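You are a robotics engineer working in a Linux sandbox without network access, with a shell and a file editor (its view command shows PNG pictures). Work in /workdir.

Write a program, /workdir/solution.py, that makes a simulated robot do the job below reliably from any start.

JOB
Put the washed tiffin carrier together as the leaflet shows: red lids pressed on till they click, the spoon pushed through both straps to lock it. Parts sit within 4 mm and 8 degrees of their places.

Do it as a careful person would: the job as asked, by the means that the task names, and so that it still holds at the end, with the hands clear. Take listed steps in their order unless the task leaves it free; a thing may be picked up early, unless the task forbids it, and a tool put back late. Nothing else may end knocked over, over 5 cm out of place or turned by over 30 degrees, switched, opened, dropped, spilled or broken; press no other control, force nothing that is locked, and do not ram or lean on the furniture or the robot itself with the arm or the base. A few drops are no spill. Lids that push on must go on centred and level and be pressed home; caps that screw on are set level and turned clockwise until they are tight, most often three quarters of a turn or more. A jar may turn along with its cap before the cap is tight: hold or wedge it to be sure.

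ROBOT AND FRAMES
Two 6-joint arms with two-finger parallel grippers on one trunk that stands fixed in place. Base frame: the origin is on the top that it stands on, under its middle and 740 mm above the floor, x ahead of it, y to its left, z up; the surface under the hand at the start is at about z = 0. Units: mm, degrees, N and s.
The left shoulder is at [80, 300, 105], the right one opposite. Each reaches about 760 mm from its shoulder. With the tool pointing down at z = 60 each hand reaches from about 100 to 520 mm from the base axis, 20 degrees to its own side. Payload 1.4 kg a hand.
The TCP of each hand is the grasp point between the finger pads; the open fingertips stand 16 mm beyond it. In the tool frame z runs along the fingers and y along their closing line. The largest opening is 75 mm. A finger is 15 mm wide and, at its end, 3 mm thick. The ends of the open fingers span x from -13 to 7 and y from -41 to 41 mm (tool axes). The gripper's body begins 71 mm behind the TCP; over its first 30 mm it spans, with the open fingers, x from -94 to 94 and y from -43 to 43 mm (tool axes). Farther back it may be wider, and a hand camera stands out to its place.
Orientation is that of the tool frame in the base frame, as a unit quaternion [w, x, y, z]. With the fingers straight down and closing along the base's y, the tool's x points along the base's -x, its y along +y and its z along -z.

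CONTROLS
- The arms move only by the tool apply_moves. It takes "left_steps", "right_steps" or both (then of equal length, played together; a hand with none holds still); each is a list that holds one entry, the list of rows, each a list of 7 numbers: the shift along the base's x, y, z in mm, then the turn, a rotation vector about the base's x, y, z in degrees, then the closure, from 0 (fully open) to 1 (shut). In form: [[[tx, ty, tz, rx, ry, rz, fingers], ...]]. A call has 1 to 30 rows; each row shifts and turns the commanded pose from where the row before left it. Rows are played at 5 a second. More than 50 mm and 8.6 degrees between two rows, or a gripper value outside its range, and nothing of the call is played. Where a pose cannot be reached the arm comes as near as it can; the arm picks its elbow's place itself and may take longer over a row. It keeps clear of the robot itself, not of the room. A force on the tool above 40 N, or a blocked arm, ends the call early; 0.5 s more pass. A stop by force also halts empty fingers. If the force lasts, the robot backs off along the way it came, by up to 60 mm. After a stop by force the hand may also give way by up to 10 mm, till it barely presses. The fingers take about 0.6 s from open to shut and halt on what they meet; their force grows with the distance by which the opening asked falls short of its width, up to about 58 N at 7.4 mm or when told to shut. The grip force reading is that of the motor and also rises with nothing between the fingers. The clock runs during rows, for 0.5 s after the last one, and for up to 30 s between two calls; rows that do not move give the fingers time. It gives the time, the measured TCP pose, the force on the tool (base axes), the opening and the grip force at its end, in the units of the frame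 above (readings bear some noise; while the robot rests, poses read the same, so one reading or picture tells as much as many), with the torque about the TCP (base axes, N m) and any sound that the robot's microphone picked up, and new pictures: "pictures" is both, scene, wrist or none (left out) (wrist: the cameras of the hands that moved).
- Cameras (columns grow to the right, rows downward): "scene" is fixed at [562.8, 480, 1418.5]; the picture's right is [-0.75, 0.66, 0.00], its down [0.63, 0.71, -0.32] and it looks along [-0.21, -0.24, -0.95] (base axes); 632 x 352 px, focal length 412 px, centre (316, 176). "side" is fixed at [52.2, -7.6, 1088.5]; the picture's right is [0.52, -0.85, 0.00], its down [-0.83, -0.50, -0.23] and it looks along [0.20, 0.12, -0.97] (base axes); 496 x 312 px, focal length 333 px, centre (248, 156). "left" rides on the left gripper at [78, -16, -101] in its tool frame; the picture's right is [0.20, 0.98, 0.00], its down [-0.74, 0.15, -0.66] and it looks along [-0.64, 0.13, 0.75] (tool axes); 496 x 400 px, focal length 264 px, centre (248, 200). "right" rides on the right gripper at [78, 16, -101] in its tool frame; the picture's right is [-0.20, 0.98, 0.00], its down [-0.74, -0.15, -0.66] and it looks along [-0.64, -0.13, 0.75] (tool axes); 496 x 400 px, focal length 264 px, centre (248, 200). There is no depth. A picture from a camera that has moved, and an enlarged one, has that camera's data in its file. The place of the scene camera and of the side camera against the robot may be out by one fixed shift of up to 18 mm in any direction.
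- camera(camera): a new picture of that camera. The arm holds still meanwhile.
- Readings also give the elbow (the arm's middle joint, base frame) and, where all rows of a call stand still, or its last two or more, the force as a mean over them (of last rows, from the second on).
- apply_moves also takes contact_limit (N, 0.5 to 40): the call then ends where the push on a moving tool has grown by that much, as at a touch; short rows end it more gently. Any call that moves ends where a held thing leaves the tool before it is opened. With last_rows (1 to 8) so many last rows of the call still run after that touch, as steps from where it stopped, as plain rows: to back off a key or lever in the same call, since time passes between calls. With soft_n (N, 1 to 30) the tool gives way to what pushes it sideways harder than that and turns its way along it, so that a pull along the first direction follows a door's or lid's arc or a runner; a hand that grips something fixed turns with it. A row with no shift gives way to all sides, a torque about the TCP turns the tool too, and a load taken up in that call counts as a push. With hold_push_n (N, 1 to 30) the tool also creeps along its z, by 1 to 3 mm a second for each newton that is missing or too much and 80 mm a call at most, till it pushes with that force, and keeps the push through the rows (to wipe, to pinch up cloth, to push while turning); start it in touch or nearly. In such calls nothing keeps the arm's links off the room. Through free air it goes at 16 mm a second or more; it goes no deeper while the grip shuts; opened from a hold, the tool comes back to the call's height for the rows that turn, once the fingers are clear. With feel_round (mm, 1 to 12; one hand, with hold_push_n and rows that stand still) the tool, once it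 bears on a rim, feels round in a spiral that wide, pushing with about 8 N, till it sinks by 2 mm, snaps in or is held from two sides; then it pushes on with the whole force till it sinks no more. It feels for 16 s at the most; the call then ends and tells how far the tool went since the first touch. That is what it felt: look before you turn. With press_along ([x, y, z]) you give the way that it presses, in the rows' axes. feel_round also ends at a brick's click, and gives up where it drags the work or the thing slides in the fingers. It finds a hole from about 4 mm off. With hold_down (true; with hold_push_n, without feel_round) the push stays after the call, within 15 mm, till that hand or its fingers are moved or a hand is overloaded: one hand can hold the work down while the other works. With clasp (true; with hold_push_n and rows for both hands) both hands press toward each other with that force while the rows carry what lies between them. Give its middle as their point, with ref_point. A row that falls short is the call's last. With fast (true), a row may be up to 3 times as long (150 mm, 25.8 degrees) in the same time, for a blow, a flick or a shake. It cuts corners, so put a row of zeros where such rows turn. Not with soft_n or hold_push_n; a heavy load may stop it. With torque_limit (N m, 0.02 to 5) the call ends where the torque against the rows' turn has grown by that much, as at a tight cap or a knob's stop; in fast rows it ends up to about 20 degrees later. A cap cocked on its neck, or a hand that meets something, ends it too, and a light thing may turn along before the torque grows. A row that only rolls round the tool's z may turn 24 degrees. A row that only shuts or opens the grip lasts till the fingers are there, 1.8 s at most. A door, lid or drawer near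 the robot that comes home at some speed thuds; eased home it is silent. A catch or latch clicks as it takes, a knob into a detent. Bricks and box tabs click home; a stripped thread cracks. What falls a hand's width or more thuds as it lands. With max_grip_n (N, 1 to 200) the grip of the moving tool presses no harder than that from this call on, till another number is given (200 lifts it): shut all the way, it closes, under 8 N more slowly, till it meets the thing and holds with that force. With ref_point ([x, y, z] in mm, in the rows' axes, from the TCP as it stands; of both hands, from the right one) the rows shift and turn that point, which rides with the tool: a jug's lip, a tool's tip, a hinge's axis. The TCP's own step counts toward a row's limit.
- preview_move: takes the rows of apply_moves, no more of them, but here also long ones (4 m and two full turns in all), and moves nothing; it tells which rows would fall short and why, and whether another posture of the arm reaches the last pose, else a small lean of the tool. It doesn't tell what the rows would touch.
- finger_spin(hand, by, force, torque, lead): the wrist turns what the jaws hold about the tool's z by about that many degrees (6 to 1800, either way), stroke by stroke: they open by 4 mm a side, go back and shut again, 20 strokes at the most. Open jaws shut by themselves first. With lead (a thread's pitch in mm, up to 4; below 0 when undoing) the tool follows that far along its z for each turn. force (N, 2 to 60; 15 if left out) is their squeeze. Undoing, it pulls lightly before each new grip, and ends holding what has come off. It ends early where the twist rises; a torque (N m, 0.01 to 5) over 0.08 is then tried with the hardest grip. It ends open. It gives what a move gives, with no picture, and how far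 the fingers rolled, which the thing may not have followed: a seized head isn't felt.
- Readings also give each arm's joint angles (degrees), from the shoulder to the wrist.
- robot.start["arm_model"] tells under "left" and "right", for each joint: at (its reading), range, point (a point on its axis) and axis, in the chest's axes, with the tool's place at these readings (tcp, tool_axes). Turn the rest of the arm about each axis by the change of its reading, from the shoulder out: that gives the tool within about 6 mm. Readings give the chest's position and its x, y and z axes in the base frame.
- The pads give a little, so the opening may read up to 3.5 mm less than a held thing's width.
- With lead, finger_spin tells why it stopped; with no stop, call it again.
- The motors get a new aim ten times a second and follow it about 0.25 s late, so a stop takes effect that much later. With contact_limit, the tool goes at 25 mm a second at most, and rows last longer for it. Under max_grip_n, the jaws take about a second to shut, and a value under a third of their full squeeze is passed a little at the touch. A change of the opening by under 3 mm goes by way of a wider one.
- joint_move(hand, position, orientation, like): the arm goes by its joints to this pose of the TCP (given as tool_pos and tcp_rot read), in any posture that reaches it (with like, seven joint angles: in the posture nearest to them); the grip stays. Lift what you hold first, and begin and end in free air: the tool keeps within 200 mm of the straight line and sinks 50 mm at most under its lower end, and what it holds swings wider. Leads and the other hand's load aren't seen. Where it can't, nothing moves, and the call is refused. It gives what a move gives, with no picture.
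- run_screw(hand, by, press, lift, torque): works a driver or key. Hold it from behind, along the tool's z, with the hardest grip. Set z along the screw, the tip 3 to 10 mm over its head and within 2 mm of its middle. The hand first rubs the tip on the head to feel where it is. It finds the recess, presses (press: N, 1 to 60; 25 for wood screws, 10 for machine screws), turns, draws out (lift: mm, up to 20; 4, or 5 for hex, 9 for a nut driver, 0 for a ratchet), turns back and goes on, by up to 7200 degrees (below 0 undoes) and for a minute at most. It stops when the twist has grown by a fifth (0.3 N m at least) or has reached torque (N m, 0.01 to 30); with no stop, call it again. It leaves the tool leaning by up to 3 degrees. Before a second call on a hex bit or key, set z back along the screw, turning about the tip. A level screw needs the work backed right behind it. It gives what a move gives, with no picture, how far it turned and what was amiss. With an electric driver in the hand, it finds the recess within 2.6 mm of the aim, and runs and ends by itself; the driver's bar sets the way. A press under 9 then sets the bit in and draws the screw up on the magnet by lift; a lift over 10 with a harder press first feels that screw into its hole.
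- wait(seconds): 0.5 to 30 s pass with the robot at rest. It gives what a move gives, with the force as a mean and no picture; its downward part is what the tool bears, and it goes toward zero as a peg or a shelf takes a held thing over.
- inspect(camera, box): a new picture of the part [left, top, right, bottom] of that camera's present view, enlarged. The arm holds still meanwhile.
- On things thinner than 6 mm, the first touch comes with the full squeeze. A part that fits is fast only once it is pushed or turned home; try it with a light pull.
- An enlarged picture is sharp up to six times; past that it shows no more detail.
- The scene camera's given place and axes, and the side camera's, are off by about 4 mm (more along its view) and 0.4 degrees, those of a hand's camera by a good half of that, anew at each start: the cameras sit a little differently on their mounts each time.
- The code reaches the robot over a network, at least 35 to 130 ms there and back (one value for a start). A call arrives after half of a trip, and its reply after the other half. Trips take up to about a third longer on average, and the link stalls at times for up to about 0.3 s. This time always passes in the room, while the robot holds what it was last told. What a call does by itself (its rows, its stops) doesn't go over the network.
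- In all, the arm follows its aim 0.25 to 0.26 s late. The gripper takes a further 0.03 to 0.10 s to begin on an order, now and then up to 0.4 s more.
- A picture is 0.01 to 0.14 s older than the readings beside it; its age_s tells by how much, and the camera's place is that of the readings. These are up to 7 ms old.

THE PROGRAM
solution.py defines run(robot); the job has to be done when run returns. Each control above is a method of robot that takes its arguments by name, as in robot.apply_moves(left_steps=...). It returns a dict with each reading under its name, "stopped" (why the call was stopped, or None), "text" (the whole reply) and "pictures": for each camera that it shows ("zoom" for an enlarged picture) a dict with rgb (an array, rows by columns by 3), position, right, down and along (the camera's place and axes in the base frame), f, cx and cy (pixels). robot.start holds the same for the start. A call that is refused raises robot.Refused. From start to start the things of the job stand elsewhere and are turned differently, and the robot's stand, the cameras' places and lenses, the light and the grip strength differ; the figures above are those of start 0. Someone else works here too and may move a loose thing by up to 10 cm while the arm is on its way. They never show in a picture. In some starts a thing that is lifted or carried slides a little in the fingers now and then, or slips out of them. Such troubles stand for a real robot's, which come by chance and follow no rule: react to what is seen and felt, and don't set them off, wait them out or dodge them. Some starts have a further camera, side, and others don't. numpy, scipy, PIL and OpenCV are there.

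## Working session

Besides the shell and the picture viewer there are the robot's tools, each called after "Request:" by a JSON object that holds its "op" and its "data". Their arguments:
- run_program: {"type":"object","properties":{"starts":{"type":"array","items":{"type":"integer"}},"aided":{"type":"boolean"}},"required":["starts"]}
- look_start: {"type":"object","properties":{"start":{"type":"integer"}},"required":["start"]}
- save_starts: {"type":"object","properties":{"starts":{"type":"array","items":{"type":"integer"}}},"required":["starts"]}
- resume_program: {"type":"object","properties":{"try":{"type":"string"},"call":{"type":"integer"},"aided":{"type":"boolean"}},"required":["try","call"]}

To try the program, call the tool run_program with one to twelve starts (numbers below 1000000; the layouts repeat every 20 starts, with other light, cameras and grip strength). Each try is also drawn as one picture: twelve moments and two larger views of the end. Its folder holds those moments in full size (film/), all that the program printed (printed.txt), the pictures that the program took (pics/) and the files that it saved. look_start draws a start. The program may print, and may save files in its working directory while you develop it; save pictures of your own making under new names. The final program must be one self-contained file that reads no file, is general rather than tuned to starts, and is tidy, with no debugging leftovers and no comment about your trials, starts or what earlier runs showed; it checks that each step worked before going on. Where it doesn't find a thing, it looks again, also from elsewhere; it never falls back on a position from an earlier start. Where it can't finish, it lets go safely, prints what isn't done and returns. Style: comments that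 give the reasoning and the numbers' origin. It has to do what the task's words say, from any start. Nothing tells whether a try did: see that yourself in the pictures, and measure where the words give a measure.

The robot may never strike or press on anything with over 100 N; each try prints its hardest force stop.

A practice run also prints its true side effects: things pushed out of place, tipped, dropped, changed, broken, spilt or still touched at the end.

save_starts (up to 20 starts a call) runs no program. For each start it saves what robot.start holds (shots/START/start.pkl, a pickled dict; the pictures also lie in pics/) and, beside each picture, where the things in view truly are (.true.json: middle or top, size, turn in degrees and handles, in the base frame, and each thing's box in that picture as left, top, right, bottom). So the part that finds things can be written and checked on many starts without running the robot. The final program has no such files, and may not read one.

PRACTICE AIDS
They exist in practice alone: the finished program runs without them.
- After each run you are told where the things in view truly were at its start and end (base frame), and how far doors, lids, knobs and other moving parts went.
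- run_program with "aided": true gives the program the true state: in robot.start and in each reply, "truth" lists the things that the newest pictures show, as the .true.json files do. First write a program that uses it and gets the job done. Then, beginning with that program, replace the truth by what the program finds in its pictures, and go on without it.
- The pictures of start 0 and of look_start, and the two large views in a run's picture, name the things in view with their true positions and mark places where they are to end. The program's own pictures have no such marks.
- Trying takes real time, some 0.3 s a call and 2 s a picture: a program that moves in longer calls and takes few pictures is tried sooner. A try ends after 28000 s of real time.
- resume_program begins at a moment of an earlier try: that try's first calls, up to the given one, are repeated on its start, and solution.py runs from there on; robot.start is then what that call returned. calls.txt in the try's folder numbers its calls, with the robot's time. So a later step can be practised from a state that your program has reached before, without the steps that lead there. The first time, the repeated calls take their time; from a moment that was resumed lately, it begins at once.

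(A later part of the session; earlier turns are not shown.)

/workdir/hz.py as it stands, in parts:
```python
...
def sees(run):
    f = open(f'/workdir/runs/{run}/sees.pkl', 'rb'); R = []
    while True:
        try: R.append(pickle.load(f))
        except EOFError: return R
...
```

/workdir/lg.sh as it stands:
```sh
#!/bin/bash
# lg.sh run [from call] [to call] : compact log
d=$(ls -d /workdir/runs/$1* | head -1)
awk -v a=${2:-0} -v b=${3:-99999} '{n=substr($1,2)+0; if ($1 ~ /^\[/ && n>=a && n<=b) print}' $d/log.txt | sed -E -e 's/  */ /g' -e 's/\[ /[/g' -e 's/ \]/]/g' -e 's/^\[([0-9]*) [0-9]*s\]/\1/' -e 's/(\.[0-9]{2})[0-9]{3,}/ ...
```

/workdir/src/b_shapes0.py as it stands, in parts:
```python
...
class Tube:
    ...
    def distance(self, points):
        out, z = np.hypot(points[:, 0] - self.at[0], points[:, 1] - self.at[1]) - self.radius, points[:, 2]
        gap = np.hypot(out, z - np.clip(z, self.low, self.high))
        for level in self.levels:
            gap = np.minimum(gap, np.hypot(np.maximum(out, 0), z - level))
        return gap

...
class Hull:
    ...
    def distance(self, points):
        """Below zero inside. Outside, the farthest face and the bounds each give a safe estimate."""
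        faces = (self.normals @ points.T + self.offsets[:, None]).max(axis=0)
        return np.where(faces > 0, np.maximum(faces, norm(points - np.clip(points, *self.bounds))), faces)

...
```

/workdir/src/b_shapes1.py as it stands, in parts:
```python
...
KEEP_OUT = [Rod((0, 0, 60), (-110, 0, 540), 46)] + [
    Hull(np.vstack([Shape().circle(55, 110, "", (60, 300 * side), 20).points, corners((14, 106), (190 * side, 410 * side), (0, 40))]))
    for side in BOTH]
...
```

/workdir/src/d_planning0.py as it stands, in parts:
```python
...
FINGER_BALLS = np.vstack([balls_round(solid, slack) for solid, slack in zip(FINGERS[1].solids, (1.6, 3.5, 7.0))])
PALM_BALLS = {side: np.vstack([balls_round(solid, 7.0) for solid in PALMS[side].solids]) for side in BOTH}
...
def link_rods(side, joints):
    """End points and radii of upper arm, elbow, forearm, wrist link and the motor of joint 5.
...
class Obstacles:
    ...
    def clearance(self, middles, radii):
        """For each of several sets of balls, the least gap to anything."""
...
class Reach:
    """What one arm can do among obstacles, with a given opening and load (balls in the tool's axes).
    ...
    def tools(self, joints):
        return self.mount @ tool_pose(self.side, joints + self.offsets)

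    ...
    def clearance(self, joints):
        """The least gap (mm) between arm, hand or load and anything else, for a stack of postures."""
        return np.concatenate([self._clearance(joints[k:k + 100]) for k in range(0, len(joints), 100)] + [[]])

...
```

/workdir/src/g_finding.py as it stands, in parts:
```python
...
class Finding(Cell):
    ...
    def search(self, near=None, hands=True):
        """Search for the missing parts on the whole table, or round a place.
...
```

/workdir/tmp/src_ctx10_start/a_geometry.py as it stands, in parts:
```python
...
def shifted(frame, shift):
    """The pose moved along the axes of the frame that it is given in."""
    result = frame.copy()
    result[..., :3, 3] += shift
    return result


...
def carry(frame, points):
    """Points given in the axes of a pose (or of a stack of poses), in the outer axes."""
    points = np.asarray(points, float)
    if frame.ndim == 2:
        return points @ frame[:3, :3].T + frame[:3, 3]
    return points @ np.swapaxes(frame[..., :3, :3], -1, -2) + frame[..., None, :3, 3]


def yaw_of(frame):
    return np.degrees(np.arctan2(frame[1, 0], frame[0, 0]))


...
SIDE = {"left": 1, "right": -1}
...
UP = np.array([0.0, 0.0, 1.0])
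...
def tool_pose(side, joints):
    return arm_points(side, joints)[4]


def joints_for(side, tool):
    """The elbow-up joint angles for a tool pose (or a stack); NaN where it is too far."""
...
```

```bash
cd /workdir; cat src/b_shapes1.py; cat mock.py; cat hz.py
```

```text
# ======================================================================================
# The parts, the room and the hand. All measures are in mm and were taken from close-up
# pictures. A part's origin is the middle of its foot, and its x runs along the strap line.
# ======================================================================================

BOTH = (-1, 1)
STRAP_IN, STRAP_OUT, STRAP_TOP = 65.3, 68.0, 184.0
WINDOW_LOW, WINDOW_HIGH = 167.0, 173.0
TIN_RADIUS, TIN_INSIDE = 60.0, 57.4
TIN_FOOT, TIN_FLOOR = 5.0, 4.0  # the narrow foot that nests in the tier below; the floor's level
WELL_TIN, DEEP_TIN = 48.0, 57.0  # heights
WELL = 29.5  # the two wells lie this far to either side of the strap line
POT_HEIGHT, POT_LID_HEIGHT, POT_LID_SKIRT = 30.0, 10.5, 7.0
DIVIDER_HEIGHT, GROOVE_TOP = 28.0, 30.0
TRAY_FLOOR, TRAY_RIM, SPOON_REST = 4.0, 10.0, 11.0


def frame_shape():
    shape = Shape(Tube(59.9, 0, 7.5), Tube(58.6, 3.8, 7.5, floor=True))
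    shape.circle(60.3, 7.7, "ring").circle(58.3, 7.7, "ring").circle(60.3, 0, "ring")
    for end in BOTH:
        xs = (end * STRAP_IN, end * STRAP_OUT)
        for x in xs:
            shape.line((x, -10, 4), (x, -10, 176), (x, -5, STRAP_TOP), (x, 5, STRAP_TOP), (x, 10, 176), (x, 10, 4),
                       label="strap")
            shape.line(*[(x, y, z) for y, z in ((-6, WINDOW_LOW), (6, WINDOW_LOW), (6, WINDOW_HIGH),
                                                (-6, WINDOW_HIGH), (-6, WINDOW_LOW))], label="window", spacing=1.5)
        for side in BOTH:
            shape.line((end * 60, side * 10, 4), (end * STRAP_OUT, side * 10, 4), label="foot", spacing=1.5)
        shape.box(xs, (-10, 10), (0, WINDOW_LOW)).box(xs, (-10, -6), (166, 174)).box(xs, (6, 10), (166, 174))
        tip = np.vstack([corners(xs, (-10, 10), (WINDOW_HIGH, 176)), corners(xs, (-5, 5), [STRAP_TOP])])
        shape.solid(Hull(tip, -0.15))
    return shape


def tin_shape(height):
    """A tin with a pair of prongs on either side, which ride down the straps."""
    shape = Shape(Tube(TIN_RADIUS - 0.4, TIN_FOOT + 0.2, height - 0.15, floor=False),
                  Tube(TIN_INSIDE + 0.3, TIN_FLOOR - 0.5, height - 0.15, floor=True))
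    shape.circle(TIN_RADIUS, height, "rim").circle(TIN_INSIDE, height, "rim")
    shape.circle(55.2, 2.5, "floor", spacing=6).circle(TIN_RADIUS, TIN_FOOT, "wall", spacing=6)
    shape.flank((0, 0, TIN_FOOT + 1), (0, 0, height - 1), TIN_RADIUS, "wall")
    for end, side in itertools.product(BOTH, BOTH):
        shape.block((end * 58.7, end * 73), (side * 12.3, side * 14.7), (height - 14, height - 6), "prong", 2)
    return shape


def well_tin_shape():
    shape = tin_shape(WELL_TIN)
    for side in BOTH:
        shape.circle(24.7, 5.5, "inner", (0, side * WELL), 4).circle(26.5, 5.5, "inner", (0, side * WELL), 4)
    return shape


def deep_tin_shape():
    """Each groove is two cheeks with a stop between them; the long divider's lie on the strap line."""
    shape = tin_shape(DEEP_TIN)
    for yaw, mouth in ((0, 46), (90, 40), (180, 46), (270, 40)):
        groove = Shape().box((mouth + 7.2, 57), (-2.2, 2.2), (TIN_FLOOR, GROOVE_TOP))
        for side in BOTH:
            groove.block((mouth, 57), (side * 2.2, side * 4.6), (TIN_FLOOR, GROOVE_TOP), "inner")
        shape.include(groove, upright(0, 0, 0, yaw))
    return shape


def pot_shape():
    shape = Shape(Tube(22.1, 1.7, POT_HEIGHT - 0.2, floor=True))
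    shape.circle(22.5, POT_HEIGHT, "rim", spacing=2).circle(21.3, POT_HEIGHT, "rim", spacing=2)
    return shape.circle(22.5, 1.5, "wall").flank((0, 0, 2), (0, 0, POT_HEIGHT - 1), 22.5, "wall", 2)


def pot_lid_shape():
    shape = Shape(Tube(25.6, 0.1, POT_LID_HEIGHT - 0.2, roof=True))
    shape.circle(26, POT_LID_HEIGHT, "rim", spacing=2).circle(26, 0, "rim", spacing=2)
    return shape.flank((0, 0, 1), (0, 0, POT_LID_HEIGHT - 1), 26, "wall", 2)


def lid_shape(radius, low, high, knob, knob_low, knob_high, top):
    """A disc with a knob, whose upright side runs from knob_low to knob_high."""
    shape = Shape(Tube(radius - 0.3, low + 0.1, high - 0.2, roof=True), Tube(knob - 0.3, high, knob_high - 0.1, roof=True),
                  Tube(knob - 1.6, high, top - 0.1, roof=True))
    shape.circle(radius, high, "rim").circle(radius, low, "rim")
    shape.circle(knob, knob_low, "knob", spacing=1.5).circle(knob, knob_high, "knob", spacing=1.5)
    return shape.flank((0, 0, knob_low), (0, 0, knob_high), knob, "knob", 1.5)


def divider_shape(length, notch_up):
    half, top = length / 2, DIVIDER_HEIGHT
    open_edge, shut_edge = (top, 0) if notch_up else (0, top)
    outline = [(-half, shut_edge), (half, shut_edge), (half, open_edge), (2.1, open_edge), (2.1, top / 2),
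               (-2.1, top / 2), (-2.1, open_edge), (-half, open_edge), (-half, shut_edge)]
    shape = Shape().box((-half, half), (-1.5, 1.5), (shut_edge, top / 2))
    for side in BOTH:
        shape.line(*[(x, side * 1.5, z) for x, z in outline], label="rim", spacing=2)
        shape.box((side * 2.1, side * half), (-1.5, 1.5), (0, top))
    return shape


def handle_shape():
    shape = Shape(Placed(Tube(7.7, -46, 46, floor=True, roof=True), pose((0, 0, 48), (0, 90, 0))))
    shape.flank((-46, 0, 48), (46, 0, 48), 8, "bar").block((-75.5, 75.5), (-16, 16), (0, 4), "plate", shortest=5)
    for end in BOTH:
        slot = [(63.7, -11.3), (70, -11.3), (70, 11.3), (63.7, 11.3), (63.7, -11.3)]
        shape.line(*[(end * x, y, 4) for x, y in slot], label="slot", spacing=2)
        shape.include(Shape().circle(8, 0, "bar", spacing=2), pose((end * 46, 0, 48), (0, 90, 0)))
        for side in BOTH:
            leg = [(end * 50, side * 13, 4), (end * 50, side * 13, 19), (end * 44, side * 2, 44)]
            for a, b in zip(leg, leg[1:]):
                shape.flank(a, b, 2, "leg", 5).solid(Rod(a, b, 1.6))
    return shape


SPOON_TIP, SPOON_NECK, SPOON_BOWL = -100.5, 50.0, 80.5  # along the spoon; its weight lies short of the neck
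SHAFT = 2.0  # its thickness


def spoon_shape():
    """The spoon's x runs along the middle of its shaft, from the tip to the bowl."""
    shape, edge = Shape(), [(SPOON_TIP, 0), (SPOON_TIP, 2), (-96.5, 4.5), (15, 4.5), (61, 3)]
    for side, face in itertools.product(BOTH, BOTH):
        shape.line(*[(x, side * y, face * SHAFT / 2) for x, y in edge], label="shaft")
    shape.solid(Hull([(x, side * y, face * SHAFT / 2) for x, y in edge for side in BOTH for face in BOTH], -0.15))
    angles = np.linspace(0, 2 * np.pi, 37)
    ring = np.column_stack([19.6 * np.cos(angles), 13.25 * np.sin(angles), 0 * angles])
    shape.line(*(ring + (SPOON_BOWL, 0, 2)), label="bowl").oval((SPOON_BOWL, 0, -0.5), (20.3, 13.3, 3.6), "bowl")
    levels = [size * ring[::2] + (SPOON_BOWL, 0, z) for size, z in ((0.98, 1.7), (0.96, -1.4), (0.5, -3.4))]
    return shape.solid(Hull(np.vstack(levels)))


def finger_shape(side):
    """One finger, with y = 0 at its pad: a flat fin that is straight on the camera's side."""
    sections = [(16, -5, 3), (-14, -34, 8), (-37, -62, 17.5), (-44, -94, 20.5), (-56, -94, 25.5), (-72, -94, 25.5)]
    rings = [corners((7, far), (0, side * thickness), [z]) for z, far, thickness in sections]
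    return Shape(*[Hull(np.vstack(rings[a:b])) for a, b in ((0, 2), (1, 3), (2, 6))])


def finger_edges(opening, side):
    """What a hand's own camera sees of its fingers; the two differ a little at their roots."""
    shape = Shape()
    outer = {-1: [(6, 25.3, -55.9), (6.1, 25.2, -64)], 1: [(5.6, 23.6, -50.8), (4.6, 24.6, -71)]}
    inner = [(5, 0, 12.9), (-5.1, 0, 12.8), (-20, 0.2, -4), (-36.7, 1.4, -22), (-49.4, 2.3, -36)]
    for finger in BOTH:
        for edge in ([(6, 0, 12.9), (6, 2.7, 12.9), (6.2, 7.5, -14.1)] + outer[finger], inner):
            shape.line(*[(x, side * finger * (opening / 2 + y), z) for x, y, z in edge], label="finger")
    return shape


def camera_mount(side):
    """The hand camera's pose in the tool's axes, as the robot's description gives it."""
    axes = [[0.2031 * side, -0.7384, -0.6431], [0.9792, 0.1534 * side, 0.133 * side], [0, -0.6567, 0.7542]]
    return pose((78, -16.3 * side, -101), Rotation.from_matrix(axes).as_matrix())


RAIL = Hull(corners((-94, 12), (-43, 43), (-86, -66)))


def palm_shape(side):
    """The rail, the motors and the camera on its stalk."""
    camera = (84, -16 * side, -110)
    shape = Shape(RAIL).box((-94, -73), (-30, 30), (-100, -82))
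    return shape.solid(Rod((-44, 0, -110), (-44, 0, -166), 35), Rod((-20, 0, -114), camera, 6), Rod(camera, camera, 17))


def holder_shape():
    """The two cheeks between which a divider stands."""
    return Shape().box((-20, 20), (1.8, 6), (0, 11)).box((-20, 20), (-6, -1.8), (0, 11))


def rests_shape():
    """The two blocks on which the spoon lies, in the spoon's axes."""
    zs = (-SPOON_REST, -SHAFT / 2)
    return Shape().box((-63, -57), (-15, 15), zs).box((52, 58), (-15, 15), zs)


def tray_shape(x, y):
    """A tray that reaches this far from its middle; its corners are rounded."""
    shape = Shape().box((-x, x), (-y, y), (0, TRAY_FLOOR))
    for side in BOTH:
        for inward in (0, 3):
            shape.line(*corners([side * (x - inward)], (20 - y, y - 20), [TRAY_RIM]), label="rim", spacing=10)
            shape.line(*corners((20 - x, x - 20), [side * (y - inward)], [TRAY_RIM]), label="rim", spacing=10)
        shape.box((side * (x - 4), side * x), (-y, y), (0, TRAY_RIM)).box((-x, x), (side * (y - 4), side * y), (0, TRAY_RIM))
    return shape


# The work corner, from the middle of the leaflet's foot: the leaflet (A3, leaning back by 25
# degrees), the three walls, the table's free edge, and the point midway between the two trays.
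# The corner is told from the trays, so the side walls are taken 10 mm nearer than they are.
LEAFLET = np.array([(0, -210, 0), (0, 210, 0), (125, 210, 268), (125, -210, 268)], float)
WALL_AHEAD, WALL_ASIDE, TABLE_EDGE = 200.0, 590.0, -620.0
BETWEEN_TRAYS = np.array([-180.0, -10.0, 0.0])


def room_shape():
    far = 2000
    shape = Shape(Hull(np.vstack([LEAFLET, LEAFLET * (1, 1, 0) + (10, 0, 0)]), -0.15))
    shape.box((-far, far), (-far, far), (-100, 0)).box((WALL_AHEAD, far), (-far, far), (0, far))
    for side in BOTH:
        shape.box((-far, far), (side * WALL_ASIDE, side * far), (0, far))
    return shape


# The robot refuses moves that come within these zones round its own pole and the arms' feet.
KEEP_OUT = [Rod((0, 0, 60), (-110, 0, 540), 46)] + [
    Hull(np.vstack([Shape().circle(55, 110, "", (60, 300 * side), 20).points, corners((14, 106), (190 * side, 410 * side), (0, 40))]))
    for side in BOTH]


def stand_solids():
    """The robot's camera pole, which leans back, and the arms' feet, in the base frame."""
    solids = [Tube(52, 0, 40, roof=True), Rod((0, 0, 0), (0, 0, 100), 40), Rod((0, 0, 60), (-110, 0, 540), 28)]
    for side in BOTH:
        solids += [Hull(corners((24, 96), (side * 200, side * 400), (0, 20))),
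                   Tube(45, 0, 60, roof=True, at=(60, side * 300))]
    return solids
# kinematic mock with perfect vision: python3 mock.py layouts... (V=1 verbose)
from hz import *
import hz, sys, json, time, re
os.chdir('/workdir/tmp/h')
NAMES = {'tiffin frame': FRAME, 'two-well tin': TWO_WELL_TIN, 'pickle pot': POT, 'deep grooved tin': GROOVED_TIN, 'long divider': LONG_DIVIDER, 'short divider': SHORT_DIVIDER, 'flat inner lid': FLAT_LID, 'black-knobbed lid': KNOB_LID, 'carrying handle': HANDLE, 'locking spoon': SPOON, 'pickle pot lid': POT_LID}
def truth(st):
    out = {}
    for f in glob.glob(f'/workdir/shots/{st}/pics/*.true.json'):
        for x in json.load(open(f))['things']: out[(x['name'], tuple(x['centre']))] = x
    return [(NAMES[x['name']], x['centre'], x['yaw'], x['foot_top_z'][0]) for x in out.values()]
class Mock:
    class Refused(Exception): pass
    truth = None
    def __init__(s, n):
        s.start = pickle.load(open(f'/workdir/shots/{n}/start.pkl', 'rb')); s.t = 0; s.pics = 0; s.seat = None; s.T = {}; s.w = {}; s.F = {}
        for a in SIDE:
            w, x, y, z = s.start[f'{a}_tcp_rot']; s.T[a] = pose(s.start[f'{a}_tool_pos'], Rotation.from_quat([x, y, z, w]).as_matrix()); s.w[a] = 75.
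        s.q = {a: joints_for(SIDE[a], s.T[a]) for a in SIDE}
    def reply(s):
        r = dict(stopped=None, time_s=s.t)
        for arm in s.cell.arms:
            a = arm.name; F = np.zeros(3); aim = joints_for(arm.side, s.T[a]); band = np.array([.08, .15, .15, .45, .45, .45]); s.q[a] = np.clip(s.q[a], aim - band, aim + band); T = tool_pose(arm.side, s.q[a])
            if arm.held and s.seat and s.seat.part is arm.held:
                home = s.seat.pose @ s.seat.on_way(s.seat.way, 0); off = (inverse(home) @ T @ arm.held.local)[:3, 3]; d = off @ s.seat.axis
                if d < 0 and norm(off) < 15 and s.seat.kind is not SPOON:
                    T = shifted(T, -d * UP); F = -4 * d * UP
                    if s.seat.clicks: r['heard'] = 'snap'
            x, y, z, w = Rotation.from_matrix(T[:3, :3]).as_quat(); q = joints_for(arm.side, T)
            if not np.isfinite(q).all(): raise RuntimeError('unreachable')
            r.update({f'{a}_tool_pos': T[:3, 3], f'{a}_tcp_rot': [w, x, y, z], f'{a}_joint angles': np.insert(q, 2, 0), f'{a}_grip_width': s.w[a], f'{a}_contact_force': F})
        return r
    def apply_moves(s, **k):
        for arm in s.cell.arms:
            a = arm.name
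            for row in k.get(f'{a}_steps', [[]])[0]:
                if norm(np.array(row[:3])) > 50 or norm(np.array(row[3:6])) > 8.6: raise s.Refused('row too long')
                s.T[a] = pose(s.T[a][:3, 3] + row[:3], rotation(row[3:6]) @ s.T[a][:3, :3]); s.w[a] = 75 * (1 - row[6]); s.t += .2
                if row[6] == 1: s.w[a] = max(s.target.kind.width - 1, 1.5) if not arm.held else max(arm.held.kind.width - 1, 1.5)
        s.t += .6; return s.reply()
    def preview_move(s, **k): return dict(text='every row is in reach')
    def wait(s, seconds): s.t += seconds + .1; return s.reply()
def build(n):
    m = Mock(n); cell = m.cell = Job(Spy(m)); things = truth(n); B = n in (4, 7, 9, 16, 17, 19); sh = np.array((-50, -150, 0)) * B
    lids = [(POT_LID, np.append(np.array(re.findall(r'-?[\d.]+', l.split('[')[2])[:2], float), 0), 0, None) for f in glob.glob(f'/workdir/runs/0*_start{n}/log.txt') + glob.glob(f'/workdir/runs/0*_start{n+20}/log.txt') for l in open(f) if 'found red lid' in l]
    for l in lids:
        if sum(t[0] is POT_LID for t in things) < 4 and all(norm(np.array(t[1][:2]) - l[1][:2]) > 40 for t in things): things.append(l)
    add = lambda kind, parent, T: cell.belief.add(Part(kind, parent, T), *np.zeros(6))
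    cell.trays = [add(YELLOW_TRAY, None, upright(*(370, 410, 0) + sh)), add(CREAM_TRAY, None, upright(*(370, -130 - 20 * (n == 8), 0) + sh))]
    cell.room = Part(ROOM, cell.trays[0], inverse(cell.trays[0].pose) @ upright(*(550, 150, 0) + sh))
    for kind, c, yaw, z in things:
        cell.parts.append(add(kind, None, upright(*c[:2], cell.floor_at(np.array((*c[:2], 0.)))[0] + 10 * (kind is SPOON), yaw)))
        if kind in FIXTURES: cell.parts.append(add(FIXTURES[kind], cell.parts[-1], np.eye(4)))
    while sum(p.kind is POT_LID for p in cell.parts) < 4: cell.parts.append(add(POT_LID, None, min(cell.stands(Part(POT_LID, None, np.eye(4)))[:30], key=lambda p: p[1, 3])))
    cell.everything = cell.trays + cell.parts; cell.belief.covariance *= 1e-3
    def snap(name, box=None):
        m.pics += 1; lens = cell.lenses[name]
        if box is None: return lens
        p = copy.copy(lens); k = lens.width / (box[2] - box[0]); p.f = lens.f * k; p.centre = (lens.centre - box[:2]) * k; return p
    def see(picture, camera, part, *a, **k): return cell.in_view(picture, camera, part) > 0.15
    def pick(arm, part, grip): m.target = part; return Job.pick(cell, arm, part, grip)
    def place(arm, seat):
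        m.seat = seat
        try: return Job.place(cell, arm, seat)
        finally: m.seat = None
    def refind(part): print('   REFIND', part.kind.name); cell.parts = cell.parts
    cell.snap, cell.see, cell.pick, cell.place, cell.refind, cell.survey = snap, see, pick, place, refind, lambda kinds: [cell.rest(a) for a in cell.arms]
    return cell, m
if __name__ == '__main__':
    V = int(os.environ.get('V', 0)); hz.save_state = lambda c: None
    def quiet(*a):
        t = ' '.join(str(round(x, 1) if isinstance(x, float) else x) for x in a)
        if t.startswith(('TROUBLE', 'move', 'watch')) or V and (V > 1 or not t.startswith(('    glide', '   truth', '   width'))): print('  ', t[:170])
    hz.say = quiet
    for n in map(int, sys.argv[1:]):
        t = time.process_time(); STATE['n'] = 0; cell, m = build(n)
        try: cell.assemble(cell.prepare()); r = 'DONE'
        except (Trouble, Missing) as e: r = f'FAILED {e}'
        print(n, r, 'calls', STATE['n'], 'pics', m.pics, 'robot s', round(m.t), 'cpu', round(time.process_time() - t), flush=True)
# offline harness: from hz import *; cell = load('017_start0', 435)
import glob, pickle, os
_cwd = os.getcwd(); os.makedirs('/workdir/tmp/h', exist_ok=True); os.chdir('/workdir/tmp/h')
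exec(''.join(open(f).read() for f in sorted(glob.glob('/workdir/src/[a-z]_*.py'))), globals())
os.chdir(_cwd)
def say(*a): print(*a)
class Fake:
    Refused = Exception; truth = None
    def __init__(s, n): s.start = pickle.load(open(f'/workdir/shots/{n % 20}/start.pkl', 'rb'))
def load(run, call, keep=False):
    cell = Job(Fake(int(run.split('start')[1])))
    restore(cell, pickle.load(open(f'/workdir/runs/{run}/state_{call:04d}.pkl', 'rb')))
    if not keep:
        for a in cell.arms: a.links.set_joints(REST)
    return cell
def part_of(cell, kind, k=0): return [p for p in cell.parts if p.kind is kind][k]
def sees(run):
    f = open(f'/workdir/runs/{run}/sees.pkl', 'rb'); R = []
    while True:
        try: R.append(pickle.load(f))
        except EOFError: return R
def goto(cell, run, n, R={}):
    """set the arms as at picture n; returns picture, arm"""
    R[run] = R.get(run) or sees(run); r = next(r for r in R[run] if r['n'] == n)
    files = [p for p in sorted(glob.glob(f'/workdir/runs/{run}/pics/*.png'), key=lambda p: int(os.path.basename(p).split('_')[0])) if not os.path.basename(p).startswith('000')]
    for a in cell.arms:
        moved = norm((r['joints'][a.name] - a.joints) * MM_PER_DEGREE)
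        if moved > 1.5: a.links.set_joints(r["joints"][a.name]); cell.belief.fade(a.tool, np.exp(-(moved + 20) / 300), WOBBLE * np.interp(180 - lean_of(a.links.pose), (35, 60), (1, 3.5)))
        a.links.set_joints(r['joints'][a.name])
    p = Picture(dict(rgb=cv2.imread(files[r['pic'] - 1])[..., ::-1], f=r['f'], cx=r['centre'][0] + .5, cy=r['centre'][1] + .5, position=(0, 0, 0), right=(1, 0, 0), down=(0, 1, 0), along=(0, 0, 1))); p.n = n
    return p, next(a for a in cell.arms if a.name == r['cam'])
def draw(cell, p, arm, parts, box=None, s=4, g=1.0):
    x0, y0, x1, y1 = box or (0, 0, p.width, p.height)
    im = cv2.resize(p.rgb[y0:y1, x0:x1, ::-1], None, fx=s, fy=s, interpolation=cv2.INTER_CUBIC); im = (255 * (im / 255.) ** g).astype(np.uint8)
    for k, part in enumerate(parts):
        for q in Outline(p, part.shape, cell.belief.relative(part, arm.camera)[0], cell.blockers(arm.camera, part)).pixels:
            cv2.circle(im, tuple((((q + .5 - (x0, y0)) * s - .5) * 16).round().astype(int).tolist()), 14, [(0, 255, 0), (255, 128, 0), (0, 0, 255), (255, 0, 255), (0, 255, 255)][k % 5], -1, cv2.LINE_AA, 4)
    return im
def show(ims, c=2):
    from mont import mont
    if os.path.exists('/workdir/tmp/a.png'): os.remove('/workdir/tmp/a.png')
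    mont('/workdir/tmp/a.png', ims, min(c, len(ims)))
```

```bash
cd /workdir; grep -l "out of reach" runs/*/log.txt; for r in $(grep -l "out of reach" runs/*/log.txt); do echo $r; grep -n "out of reach" $r | cut -c1-420 | head -3; done; cat src/z_debug.py
```

```text
runs/010_start4/log.txt
runs/017_start3/log.txt
runs/025_start24/log.txt
runs/025_start27/log.txt
runs/025_start28/log.txt
runs/027_start50/log.txt
runs/010_start4/log.txt
53:[51 87s]   reply {'left hand out of reach, approached as far as the arm can': "row 2 (row 2: the arm would meet the robot's body; short by 5.0 mm and 0.0 degrees)", 'stops so far': '1, the hardest at 41 N'}
54:[52 88s]   reply {'left hand out of reach, approached as far as the arm can': "row 1 (row 1: the arm would meet the robot's body; short by 7.0 mm and 0.0 degrees)", 'stops so far': '1, the hardest at 41 N'}
55:[53 89s]   reply {'left hand out of reach, approached as far as the arm can': "row 1 (row 1: the arm would meet the robot's body; short by 8.0 mm and 0.0 degrees)", 'stops so far': '1, the hardest at 41 N'}
runs/017_start3/log.txt
64:[432 727s]   reply {'right hand out of reach, approached as far as the arm can': "row 15 (row 15: the arm would meet the robot's body; short by 15.0 mm and 2.0 degrees)"}
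65:[432 727s] TROUBLE the right arm was stopped on its way: right hand out of reach, approached as far as the arm can
68:[435 730s]   reply {'right hand out of reach, approached as far as the arm can': "row 1 (row 1: the arm would meet the robot's body; short by 7.0 mm and 2.0 degrees)"}
runs/025_start24/log.txt
644:[623 818s]   reply {'left hand out of reach, approached as far as the arm can': 'row 15 (row 15: the arm would meet the other arm; short by 18.0 mm and 5.0 degrees)'}
645:[623 818s] TROUBLE the left arm was stopped on its way: left hand out of reach, approached as far as the arm can
649:[628 824s]   reply {'right hand out of reach, approached as far as the arm can': 'row 3 (row 3: the arm would meet the other arm; short by 7.0 mm and 0.0 degrees)'}
runs/025_start27/log.txt
913:[814 1025s]   reply {'right hand out of reach, approached as far as the arm can': "row 1 (row 1: the arm would meet the robot's body; short by 4.0 mm and 0.0 degrees)"}
914:[814 1025s]     glide r z=26.4 miss [ 0.4 -1.3 -9.5] 0.6 F [ 0. -1.  2.] right hand out of reach, approached as far as the arm can
927:[828 1038s]   reply {'right hand out of reach, approached as far as the arm can': "row 1 (row 1: the arm would meet the robot's body; short by 3.0 mm and 0.0 degrees)"}
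runs/025_start28/log.txt
1227:[1106 1396s]   reply {'right hand out of reach, approached as far as the arm can': "row 1 (row 1: the arm would meet the robot's body; short by 4.0 mm and 0.0 degrees)"}
1228:[1106 1396s]     glide r z=57.4 miss [ 0.3 -0.2 -9.5] 0.3 F [-0. -0.  1.] right hand out of reach, approached as far as the arm can
1242:[1121 1410s]   reply {'right hand out of reach, approached as far as the arm can': "row 2 (row 2: the arm would meet the robot's body; short by 7.0 mm and 0.0 degrees)"}
runs/027_start50/log.txt
171:[178 238s]   reply {'left hand out of reach, approached as far as the arm can': "row 2 (row 2: the arm would meet the robot's body; short by 4.0 mm and 0.0 degrees)"}
172:[178 238s]     glide l z=36.5 miss [ 0.   1.  -4.8] 0.5 F [1. 1. 3.] left hand out of reach, approached as far as the arm can
185:[191 254s]   reply {'left hand out of reach, approached as far as the arm can': "row 2 (row 2: the arm would meet the robot's body; short by 4.0 mm and 0.0 degrees)"}

# ---------------- development only ----------------
import resource, pickle, time, sys, traceback
np.set_printoptions(suppress=True, linewidth=200, precision=2)
LOG = open('log.txt', 'w'); STATE = dict(n=0, t=0.0, pic=0)
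def say(*a): print(f"[{STATE['n']} {STATE['t']:.0f}s]", *a, file=LOG, flush=True)
class Spy:
    def __init__(s, r): s.r = r; s.start = r.start; s.Refused = r.Refused; s.truth = r.start.get('truth')
    def __getattr__(s, name):
        def call(**k):
            STATE['n'] += 1; reply = getattr(s.r, name)(**k); STATE['t'] = reply.get('time_s', STATE['t'])
            if reply.get('truth'): s.truth = reply['truth']
            odd = {a: b for a, b in reply.items() if b is not None and not (a.startswith(('left_', 'right_', 'chest')) or a in ('text', 'time_s', 'pictures', 'truth') or 'joints allow' in a or 'times; it' in a or a in ('taken', 'head pan, tilt', 'stops so far'))}
            if odd: say('  reply', str(odd)[:300])
            return reply
        return call
_snap = Cell.snap
def snap(self, name, box=None):
    p = _snap(self, name, box); p.n = STATE['n']; p.name = name; STATE['pic'] += 1; p.pic = STATE['pic']; return p
Cell.snap = snap
_see = Cell.see
def see(self, picture, camera, part, *a, **k):
    guess = self.belief.relative(part, camera)[0]; doubt = self.belief.doubt(part, camera); blockers = self.blockers(camera, part); before = part.local
    t = time.process_time(); global fit_pose; fits = []; plain = fit_pose
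    def spy(*a, **k): f = plain(*a, **k); fits.append(f); return f
    fit_pose = spy
    try: fit = _see(self, picture, camera, part, *a, **k)
    finally: fit_pose = plain
    f = fit or max((f for f in fits if f), key=lambda f: f.score, default=None); n = getattr(picture, 'n', 0)
    say(f"  see {n} {part.kind.name}:", 'OK' if fit else 'NO', *[f and f"{f.support:.2f}/{f.surprise:.0f}/{f.count}" for f in fits], f and step_between(guess, f.in_camera).round(1), 'sd', np.sqrt(np.diag(doubt))[:3].round(1))
    STATE.setdefault('sees', []).append(dict(n=n, pic=getattr(picture, 'pic', 0), cam=getattr(picture, 'name', None), joints={a.name: a.joints for a in self.arms}, part=self.parts.index(part) if part in self.parts else -1, pose=part.pose, info=f and f.information, kind=part.kind.name, guess=guess, doubt=doubt, found=f and f.in_camera, ok=bool(fit), f=picture.f, centre=picture.centre, blockers=[(describe(s), T) for s, T in blockers], guessed=Outline(picture, part.shape, guess, blockers).pixels.astype(np.float32), pixels=f and Outline(picture, part.shape, f.in_camera, blockers).pixels.astype(np.float32), matched=f and f.matched))
    with open('sees.pkl', 'ab') as out: pickle.dump(STATE['sees'].pop(), out)
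    return fit
Cell.see = see
def shapes_by_name():
    d = {k: v.shape for k, v in globals().items() if isinstance(v, Kind)}
    d.update({f'F{s}': FINGERS[s] for s in BOTH}); d.update({f'P{s}': PALMS[s] for s in BOTH}); d['RAIL'] = RAIL; return d
def describe(s):
    if isinstance(s, Placed): return next((k for k, v in shapes_by_name().items() if v is s.inner), None), s.frame
    return ('rod', s.a, s.b, s.radius) if isinstance(s, Rod) else (None, None)
_glide = Cell.glide
def glide(self, arm, tool, point=(0, 0, 0), *a, **k):
    r = _glide(self, arm, tool, point, *a, **k); s, t = arm.miss(tool, point)
    say(f"    glide {arm.name[0]} z={carry(tool, point)[2]:.1f} miss", s.round(1), round(norm(t), 1), 'F', arm.force.round(0), r or ''); return r
Cell.glide = glide
def show_truth(cell, part):
    for x in cell.robot.truth or ():
        if norm(np.array(x['centre'][:2]) - part.place[:2]) < 12 and abs(x['foot_top_z'][0] - part.place[2]) < 8: say('   truth', x['name'], x['centre'], x['yaw'], x['tilt'], x['foot_top_z'], 'belief', part.place, round(yaw_of(part.pose), 1))
def traced(cls, name):
    plain = getattr(cls, name)
    def call(self, arm, *a, **k):
        save_state(self)
        say(name.upper(), arm.name, getattr(getattr(a[0], 'kind', None), 'name', '') if a else ''); part = arm.held
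        r = plain(self, arm, *a, **k)
        if name == 'place': show_truth(self, part)
        if name == 'pick': say('   width', arm.width)
        return r
    setattr(cls, name, call)
for _n in ('pick', 'place'): traced(Handling, _n)
def save_state(cell):
    with open(f'state_{STATE["n"]:04d}.pkl', 'wb') as out: pickle.dump(dump(cell), out)
def dump(cell):
    nodes = cell.belief.nodes; ix = lambda n: None if n is None else nodes.index(n)
    return dict(cov=cell.belief.covariance, nodes=[(type(n).__name__, getattr(getattr(n, 'kind', None), 'name', None), ix(n.parent), n.local, getattr(n, 'errors', None), getattr(n, 'home', None)) for n in nodes],
                parts=[ix(p) for p in cell.parts], trays=[ix(p) for p in cell.trays], missing=[ix(p) for p in cell.missing], room=cell.room.local,
                arms=[(a.aim, a.sag, a.opening, ix(a.held)) for a in cell.arms], joints=[a.joints for a in cell.arms], widths=[a.width for a in cell.arms],
                confirmed=[ix(p) for p in cell.parts if p.confirmed], lenses={k: (v.f, v.centre, v.frame, v.rgb.shape) for k, v in cell.lenses.items()})
def restore(cell, d):
    kinds = {v.name: v for v in globals().values() if isinstance(v, Kind)}; nodes = cell.belief.nodes
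    while len(nodes) > sum(n[1] is None for n in d['nodes']): nodes.pop(); cell.posts.pop('side'); cell.lenses.pop('side')
    while len(nodes) < len(d['nodes']) and d['nodes'][len(nodes)][1] is None: cell.posts['side'] = cell.belief.add(Node(None, np.eye(4)), *np.zeros(6))
    n = nodes[-1].slot.stop; cell.belief.covariance = cell.belief.covariance[:n, :n]
    cell.everything = [cell.belief.add(Part(kinds[k], None, np.eye(4)), *np.zeros(6)) for _, k, *_ in d['nodes'][len(nodes):]]
    for n, (_, _, parent, local, errors, home) in zip(nodes, d['nodes']):
        if errors is not None: n.errors, n.home = errors, home; n.set_joints(n.joints)
        else: n.parent, n.local = None if parent is None else nodes[parent], local
    cell.belief.covariance = d['cov']; cell.parts, cell.trays, cell.missing = ([nodes[k] for k in d[key]] for key in ('parts', 'trays', 'missing')); cell.room = Part(ROOM, cell.trays[0], d['room'])
    for a, (aim, sag, opening, held) in zip(cell.arms, d['arms']): a.aim, a.sag, a.opening, a.held = aim, sag, opening, None if held is None else nodes[held]
    for a, q, w in zip(cell.arms, d.get('joints', ()), d.get('widths', ())): a.links.set_joints(q); a.width = w
    for k in d.get('confirmed', d['parts']): nodes[k].confirmed = True
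    for k, (f, c, T, shape) in d.get('lenses', {}).items(): cell.lenses[k] = Picture(dict(rgb=np.zeros(shape, np.uint8), f=f, cx=c[0] + .5, cy=c[1] + .5, position=T[:3, 3], right=T[:3, 0], down=T[:3, 1], along=T[:3, 2]))
_put = Job.put
def put(self, seat):
    for part in self.parts if STATE.get('resumed') else ():
        if part.kind is seat.kind and part.parent is seat.base and norm(part.place - seat.pose[:3, 3]) < 18: seat.part = part; return part
    save_state(self); say('PUT', seat.kind.name, 'cpu', round(time.process_time()), 'MB', resource.getrusage(0).ru_maxrss // 1024); return _put(self, seat)
Job.put = put
def resumed(robot, run, call):
    class Start:
        start = pickle.load(open(f'/workdir/shots/{int(run.split("start")[1]) % 20}/start.pkl', 'rb'))
    cell = Job(Start); restore(cell, pickle.load(open(f'/workdir/runs/{run}/state_{call:04d}.pkl', 'rb')))
    cell.robot = Spy(robot); STATE.update(n=call, resumed=True)
    return cell, next(p for p in cell.parts if p.kind is FRAME)
```

```bash
cd /workdir; sed -n 176,180p runs/027_start50/calls.txt | cut -c1-400; cat > tmp/ref.py <<'E'
from hz import *
def margins(side, q, opening):
    r = Reach(side, np.zeros(6), np.eye(4), KEEP_OUT, opening)
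    hand = carry(r.tools(q[None]), r.balls[:, :3])[0]
    out=[]
    for s in KEEP_OUT:
        d = s.distance(hand) - r.balls[:,3]; k=np.argmin(d); out.append((round(d[k],1), r.balls[k].round(0), hand[k].round(0)))
    return min(out,key=lambda o:o[0]), r.clearance(q[None])
for run, call, side, op in (('027_start50',181,'left',59),('027_start50',194,'left',59),('025_start27',814,'right',66),('025_start28',1106,'right',30)):
    fs = sorted(glob.glob(f'/workdir/runs/{run}/state_*.pkl')); print(run,[f[-8:-4] for f in fs if abs(int(f[-8:-4])-call)<40])
    R = sees(run); 
    for r in R:
        if call-8 < r['n'] < call+3: print('  ', r['n'], r['kind'], tool_pose(SIDE[side], r['joints'][side])[:3,3], margins(SIDE[side], r['joints'][side], op))
E
python3 tmp/ref.py; W=150 ./lg.sh 027_start50 160 182
```

```text
176 235.8 s apply_moves
177 236.9 s apply_moves
178 238.0 s apply_moves
179 239.2 s apply_moves
180 240.5 s apply_moves
027_start50 ['0162', '0181', '0194', '0207', '0220']
   174 pot [  47.  -166.6   71.4] ((np.float64(7.2), array([  84.,  -16., -110.,   24.]), array([ 48., -44., 137.])), array([7.24]))
027_start50 ['0162', '0181', '0194', '0207', '0220']
025_start27 ['0799', '0817', '0831', '0846']
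   810 red lid [ 190.7 -435.4   37.2] ((np.float64(1.8), array([  84.,   16., -110.,   24.]), array([  58., -415.,   75.])), array([1.84]))
025_start28 ['1087', '1109', '1124', '1142']
   1099 handle [ 236.  -367.    77.1] ((np.float64(14.5), array([  84.,   16., -110.,   24.]), array([ 113., -357.,  141.])), array([11.42]))
160 glide l z=101.2 miss [-1. 0.8 -0.2] 0.7 F [0. -0. -3.] 
162 see 162 pot: OK 0.96/3/179 [1.2 -0.9 0.7 0.2 -0.4 -0.] sd [1.4 1.4 0.9]
162 after True [0.14 0.85 0.24 0.]
162 truth pickle pot [381.0, 149.0, 23.0] -51.0 0 [8.0, 38.0] belief [382.8 150.35 7.95] -5.8
162 PUT pot cpu 24 MB 248
162 fetch pot left lack 2.12 seat [2.7 -4.24] [62.23 -159.66 0.] tilt 20.00 [0.32 3.06 38.43]
162 move pot left 0.0 [190. 100. 0.] 0.0 0
162 PICK left pot
167 see 167 pot: OK 0.98/3/187 [0.3 1. 1.6 -0.4 0.1 -0.] sd [2.2 2. 1.5]
168 glide l z=93.4 miss [-2. -0.8 2.7] 0.7 F [0. -7. 1.] 
169 glide l z=93.4 miss [-1. 0.1 0.3] 0.8 F [1. 1. -2.] 
170 glide l z=80.7 miss [-1.6 -0.9 0.3] 0.5 F [-0. -4. 1.] 
171 glide l z=68.0 miss [-0.8 0. -2.3] 0.5 F [0. 1. 2.] 
172 glide l z=55.2 miss [-0.3 -0.2 -1.3] 0.6 F [-0. 0. 2.] 
174 see 174 pot: OK 0.99/1/187 [-0. 0.2 1. -0.2 0. -0.] sd [0.6 0.9 1.]
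175 glide l z=55.3 miss [0.9 0.8 -0.6] 0.5 F [-0. 0. -0.] 
176 glide l z=55.3 miss [0.4 0.8 -0.5] 0.6 F [-0. -1. 2.] 
177 glide l z=45.9 miss [-0.1 -0.4 -0.1] 0.4 F [0. 0. 2.] 
178 reply {'left hand out of reach, approached as far as the arm can': "row 2 (row 2: the arm would meet the robot's body; short by 4.0 mm and 0.0 deg
178 glide l z=36.5 miss [0. 1. -4.8] 0.5 F [1. 1. 3.] left hand out of reach, approached as far as the arm can
178 TROUBLE the fingers met something on their way to the pot
180 glide l z=59.7 miss [3.4 2.9 0.2] 0.7 F [0. 6. -2.] 
181 glide l z=79.7 miss [1.1 1.8 5.1] 1.0 F [-0. -1. -3.] 
181 fetch pot left lack 2.03 seat [2.63 -4.3] [62.36 -158.1 0.03] tilt 20.00 [0.95 2.93 38.43]
181 move pot left 0.0 [190. 100. 0.] 0.0 0
181 PICK left pot
```

```bash
cd /workdir; cat > tmp/ref.py <<'E'
from hz import *
def margins(side, q, opening):
    r = Reach(side, np.zeros(6), np.eye(4), KEEP_OUT, opening)
    hand = carry(r.tools(q[None]), r.balls[:, :3])[0]
    rods = link_rods(side, q)
    for s in KEEP_OUT:
        d = s.distance(hand) - r.balls[:,3]; k=np.argmin(d); print('    ',round(d[k],1), r.balls[k].round(0), hand[k].round(0), [round(float((s.distance(np.linspace(a,b,10))-rad).min())) for a,b,rad in rods])
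R = sees('027_start50'); r=[r for r in R if r['n']==174][0]
T = tool_pose(1, r['joints']['left'])
for dz in (0,-15,-20): margins(1, joints_for(1, shifted(T,dz*UP)), 59); print()
print(r['joints'])
print(len(FINGER_BALLS), len(PALM_BALLS[1]))
E
python3 tmp/ref.py; grep -n "out of reach" runs/027_start50/log.txt | cut -c1-200; grep -n "fetch" runs/027_start50/log.txt | tail -8
```

```text
     7.2 [  84.  -16. -110.   24.] [ 48. -44. 137.] [94, 79, 34, 67, 80]
     16.5 [-5. 30. 16.  2.] [  76. -181.   58.] [378, 387, 193, 124, 106]
     219.6 [  84.  -16. -110.   24.] [ 48. -44. 137.] [-51, 171, 245, 340, 339]

     4.5 [  84.  -16. -110.   24.] [ 48. -44. 122.] [92, 75, 32, 65, 78]
     7.5 [-7. 32. 15.  1.] [  76. -182.   44.] [377, 385, 183, 115, 93]
     210.3 [  84.  -16. -110.   24.] [ 48. -44. 122.] [-51, 170, 244, 331, 330]

     3.6 [  84.  -16. -110.   24.] [ 48. -44. 117.] [91, 74, 31, 64, 77]
     5.6 [-8. 32. 13.  2.] [  78. -183.   42.] [376, 384, 180, 111, 90]
     209.8 [  84.  -16. -110.   24.] [ 48. -44. 117.] [-51, 170, 244, 328, 327]

{'left': array([90.38, 31.22, 77.66, 46.84, 85.34, -4.68]), 'right': array([  0.48, -15.76,  51.79,  23.55,  89.82,   1.26])}
149 87
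171:[178 238s]   reply {'left hand out of reach, approached as far as the arm can': "row 2 (row 2: the arm would meet the robot's body; short by 4.0 mm and 0.0 degrees)"}
172:[178 238s]     glide l z=36.5 miss [ 0.   1.  -4.8] 0.5 F [1. 1. 3.] left hand out of reach, approached as far as the arm can
185:[191 254s]   reply {'left hand out of reach, approached as far as the arm can': "row 2 (row 2: the arm would meet the robot's body; short by 4.0 mm and 0.0 degrees)"}
186:[191 254s]     glide l z=55.3 miss [-0.1  0.9 -3.1] 0.3 F [0. 0. 1.] left hand out of reach, approached as far as the arm can
199:[204 268s]   reply {'left hand out of reach, approached as far as the arm can': "row 1 (row 1: the arm would meet the robot's body; short by 5.0 mm and 0.0 degrees)"}
200:[204 268s]     glide l z=45.8 miss [-0.6 -0.7 -8.5] 0.2 F [ 0. -4.  0.] left hand out of reach, approached as far as the arm can
213:[217 281s]   reply {'left hand out of reach, approached as far as the arm can': "row 1 (row 1: the arm would meet the robot's body; short by 5.0 mm and 1.0 degrees)"}
214:[217 281s]     glide l z=45.8 miss [ 0.5  0.3 -9.9] 0.5 F [-0.  6. -2.] left hand out of reach, approached as far as the arm can
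228:[232 299s]   reply {'left hand out of reach, approached as far as the arm can': "row 2 (row 2: the arm would meet the robot's body; short by 5.0 mm and 0.0 degrees)"}
229:[232 299s]     glide l z=45.8 miss [-0.8  1.4 -7.2] 0.3 F [-1.  1.  2.] left hand out of reach, approached as far as the arm can
247:[251 322s]   reply {'left hand out of reach, approached as far as the arm can': "row 1 (row 1: the arm would meet the robot's body; short by 6.0 mm and 0.0 degrees)"}
248:[251 322s]     glide l z=45.8 miss [  0.7   0.8 -10.8] 0.5 F [1. 2. 1.] left hand out of reach, approached as far as the arm can
261:[265 339s]   reply {'left hand out of reach, approached as far as the arm can': "row 2 (row 2: the arm would meet the robot's body; short by 5.0 mm and 0.0 degrees)"}
262:[265 339s]     glide l z=45.7 miss [ 0.8  0.1 -7.7] 0.3 F [0. 1. 2.] left hand out of reach, approached as far as the arm can
275:[278 353s]   reply {'left hand out of reach, approached as far as the arm can': "row 2 (row 2: the arm would meet the robot's body; short by 5.0 mm and 0.0 degrees)"}
276:[278 353s]     glide l z=45.7 miss [-0.7 -0.6 -6.7] 0.3 F [0. 4. 2.] left hand out of reach, approached as far as the arm can
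158:[162 216s] fetch pot left lack 2.1275433369151857 seat [ 2.7  -4.24] [  62.23 -159.66    0.  ] tilt 20.00000000000003 [ 0.32  3.06 38.43]
176:[181 242s] fetch pot left lack 2.0368069018369876 seat [ 2.63 -4.3 ] [  62.36 -158.1     0.03] tilt 20.000000000000057 [ 0.95  2.93 38.43]
190:[194 258s] fetch pot left lack 2.037175787385343 seat [ 2.64 -4.33] [  62.44 -157.88    0.03] tilt 20.000000000000057 [ 0.95  2.93 38.43]
204:[207 271s] fetch pot left lack 2.0811502400813455 seat [ 2.64 -4.34] [  62.75 -157.62    0.02] tilt 20.000000000000057 [ 1.54  2.67 38.43]
218:[220 285s] fetch pot left lack 2.0381332077505903 seat [ 2.65 -4.36] [  62.99 -157.47    0.01] tilt 20.000000000000057 [ 1.54  2.67 38.43]
233:[235 303s] fetch pot left lack 2.0711464224303087 seat [ 2.65 -4.36] [  63.11 -157.6     0.01] tilt 20.000000000000057 [ 1.54  2.67 38.43]
252:[254 326s] fetch pot left lack 2.0390716377380187 seat [ 2.65 -4.37] [  63.08 -157.51    0.01] tilt 20.000000000000057 [ 1.54  2.67 38.43]
266:[268 342s] fetch pot left lack 2.0391168331834075 seat [ 2.64 -4.36] [  63.2  -157.46    0.  ] tilt 20.000000000000057 [ 1.54  2.67 38.43]
```

```bash
cd /workdir; cat >> tmp/ref.py <<'E'
print('=======')
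import re
L = open('/workdir/runs/027_start50/log.txt').read().split('\n')
for i,l in enumerate(L):
    if 'glide' in l and 'out of reach' in l:
        n=int(l[1:].split()[0]); z=float(re.search(r'z=([\d.]+)',l).group(1)); m=float(re.search(r'miss \[(.*?)\]',l).group(1).split()[2])
        r=[r for r in R if r['n']<n][-1]
        prev=[x for x in L[:i] if 'glide' in x and int(x[1:].split()[0])<r['n']][-1]
        z0=float(re.search(r'z=([\d.]+)',prev).group(1))-float(re.search(r'miss \[(.*?)\]',prev).group(1).split()[2])
        T = tool_pose(1, r['joints']['left']); dz=(z-m)-z0
        print(n, 'z', z-m, 'from', z0, 'yaw', yaw_of(T), shifted(T,dz*UP)[:3,3]); margins(1, joints_for(1, shifted(T,dz*UP)), 59)
E
python3 tmp/ref.py | sed -n '/=====/,$p' | grep -v "\[-51"
```

```text
=======
178 z 41.3 from 56.5 yaw 84.49236547431902 [  47.  -166.6   56.2]
     4.5 [  84.  -16. -110.   24.] [ 48. -44. 122.] [92, 75, 32, 65, 78]
     7.4 [-7. 32. 15.  1.] [  76. -182.   44.] [377, 385, 183, 115, 93]
191 z 58.4 from 74.60000000000001 yaw 70.85106245586118 [  49.6 -165.7   91.3]
     36.1 [  84.  -16. -110.   24.] [ 76. -46. 157.] [93, 83, 39, 75, 85]
     25.1 [-4. 32. 16.  2.] [  77. -186.   78.] [377, 385, 205, 136, 122]
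204 z 54.3 from 55.300000000000004 yaw 71.91611957987848 [  49.2 -164.9   69.2]
     29.8 [  84.  -16. -110.   24.] [ 75. -44. 134.] [94, 80, 38, 71, 82]
     12.1 [-4. 32. 16.  2.] [  76. -185.   55.] [377, 386, 191, 123, 104]
217 z 55.699999999999996 from 57.800000000000004 yaw 72.14125481040543 [  48.7 -166.9   71.6]
     30.6 [  84.  -16. -110.   24.] [ 74. -46. 136.] [94, 80, 38, 72, 83]
     12.0 [-4. 32. 16.  2.] [  76. -187.   58.] [377, 385, 192, 123, 105]
232 z 53.0 from 55.6 yaw 72.02185158743424 [  50.1 -161.8   70.9]
     24.4 [  84.  -16. -110.   24.] [ 79. -32. 114.] [127, 105, 41, 52, 65]
     15.2 [-4. 32. 16.  2.] [  77. -184.   59.] [395, 425, 214, 142, 122]
251 z 56.599999999999994 from 57.400000000000006 yaw 71.46759539102125 [  47.8 -165.7   71.9]
     30.1 [  84.  -16. -110.   24.] [ 74. -45. 136.] [94, 80, 37, 70, 82]
     13.1 [-4. 32. 16.  2.] [  75. -186.   58.] [377, 386, 193, 125, 106]
265 z 53.400000000000006 from 56.2 yaw 71.61970874908044 [  49.7 -163.3   71.2]
     24.8 [  84.  -16. -110.   24.] [ 78. -34. 115.] [125, 104, 41, 52, 65]
     14.2 [-4. 32. 16.  2.] [  76. -185.   59.] [394, 424, 213, 141, 121]
278 z 52.400000000000006 from 56.1 yaw 71.31115981988751 [  48.1 -163.9   70.4]
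     23.6 [  84.  -16. -110.   24.] [ 77. -34. 113.] [125, 104, 39, 50, 64]
     13.2 [-4. 32. 16.  2.] [  75. -186.   59.] [394, 424, 213, 140, 121]
```

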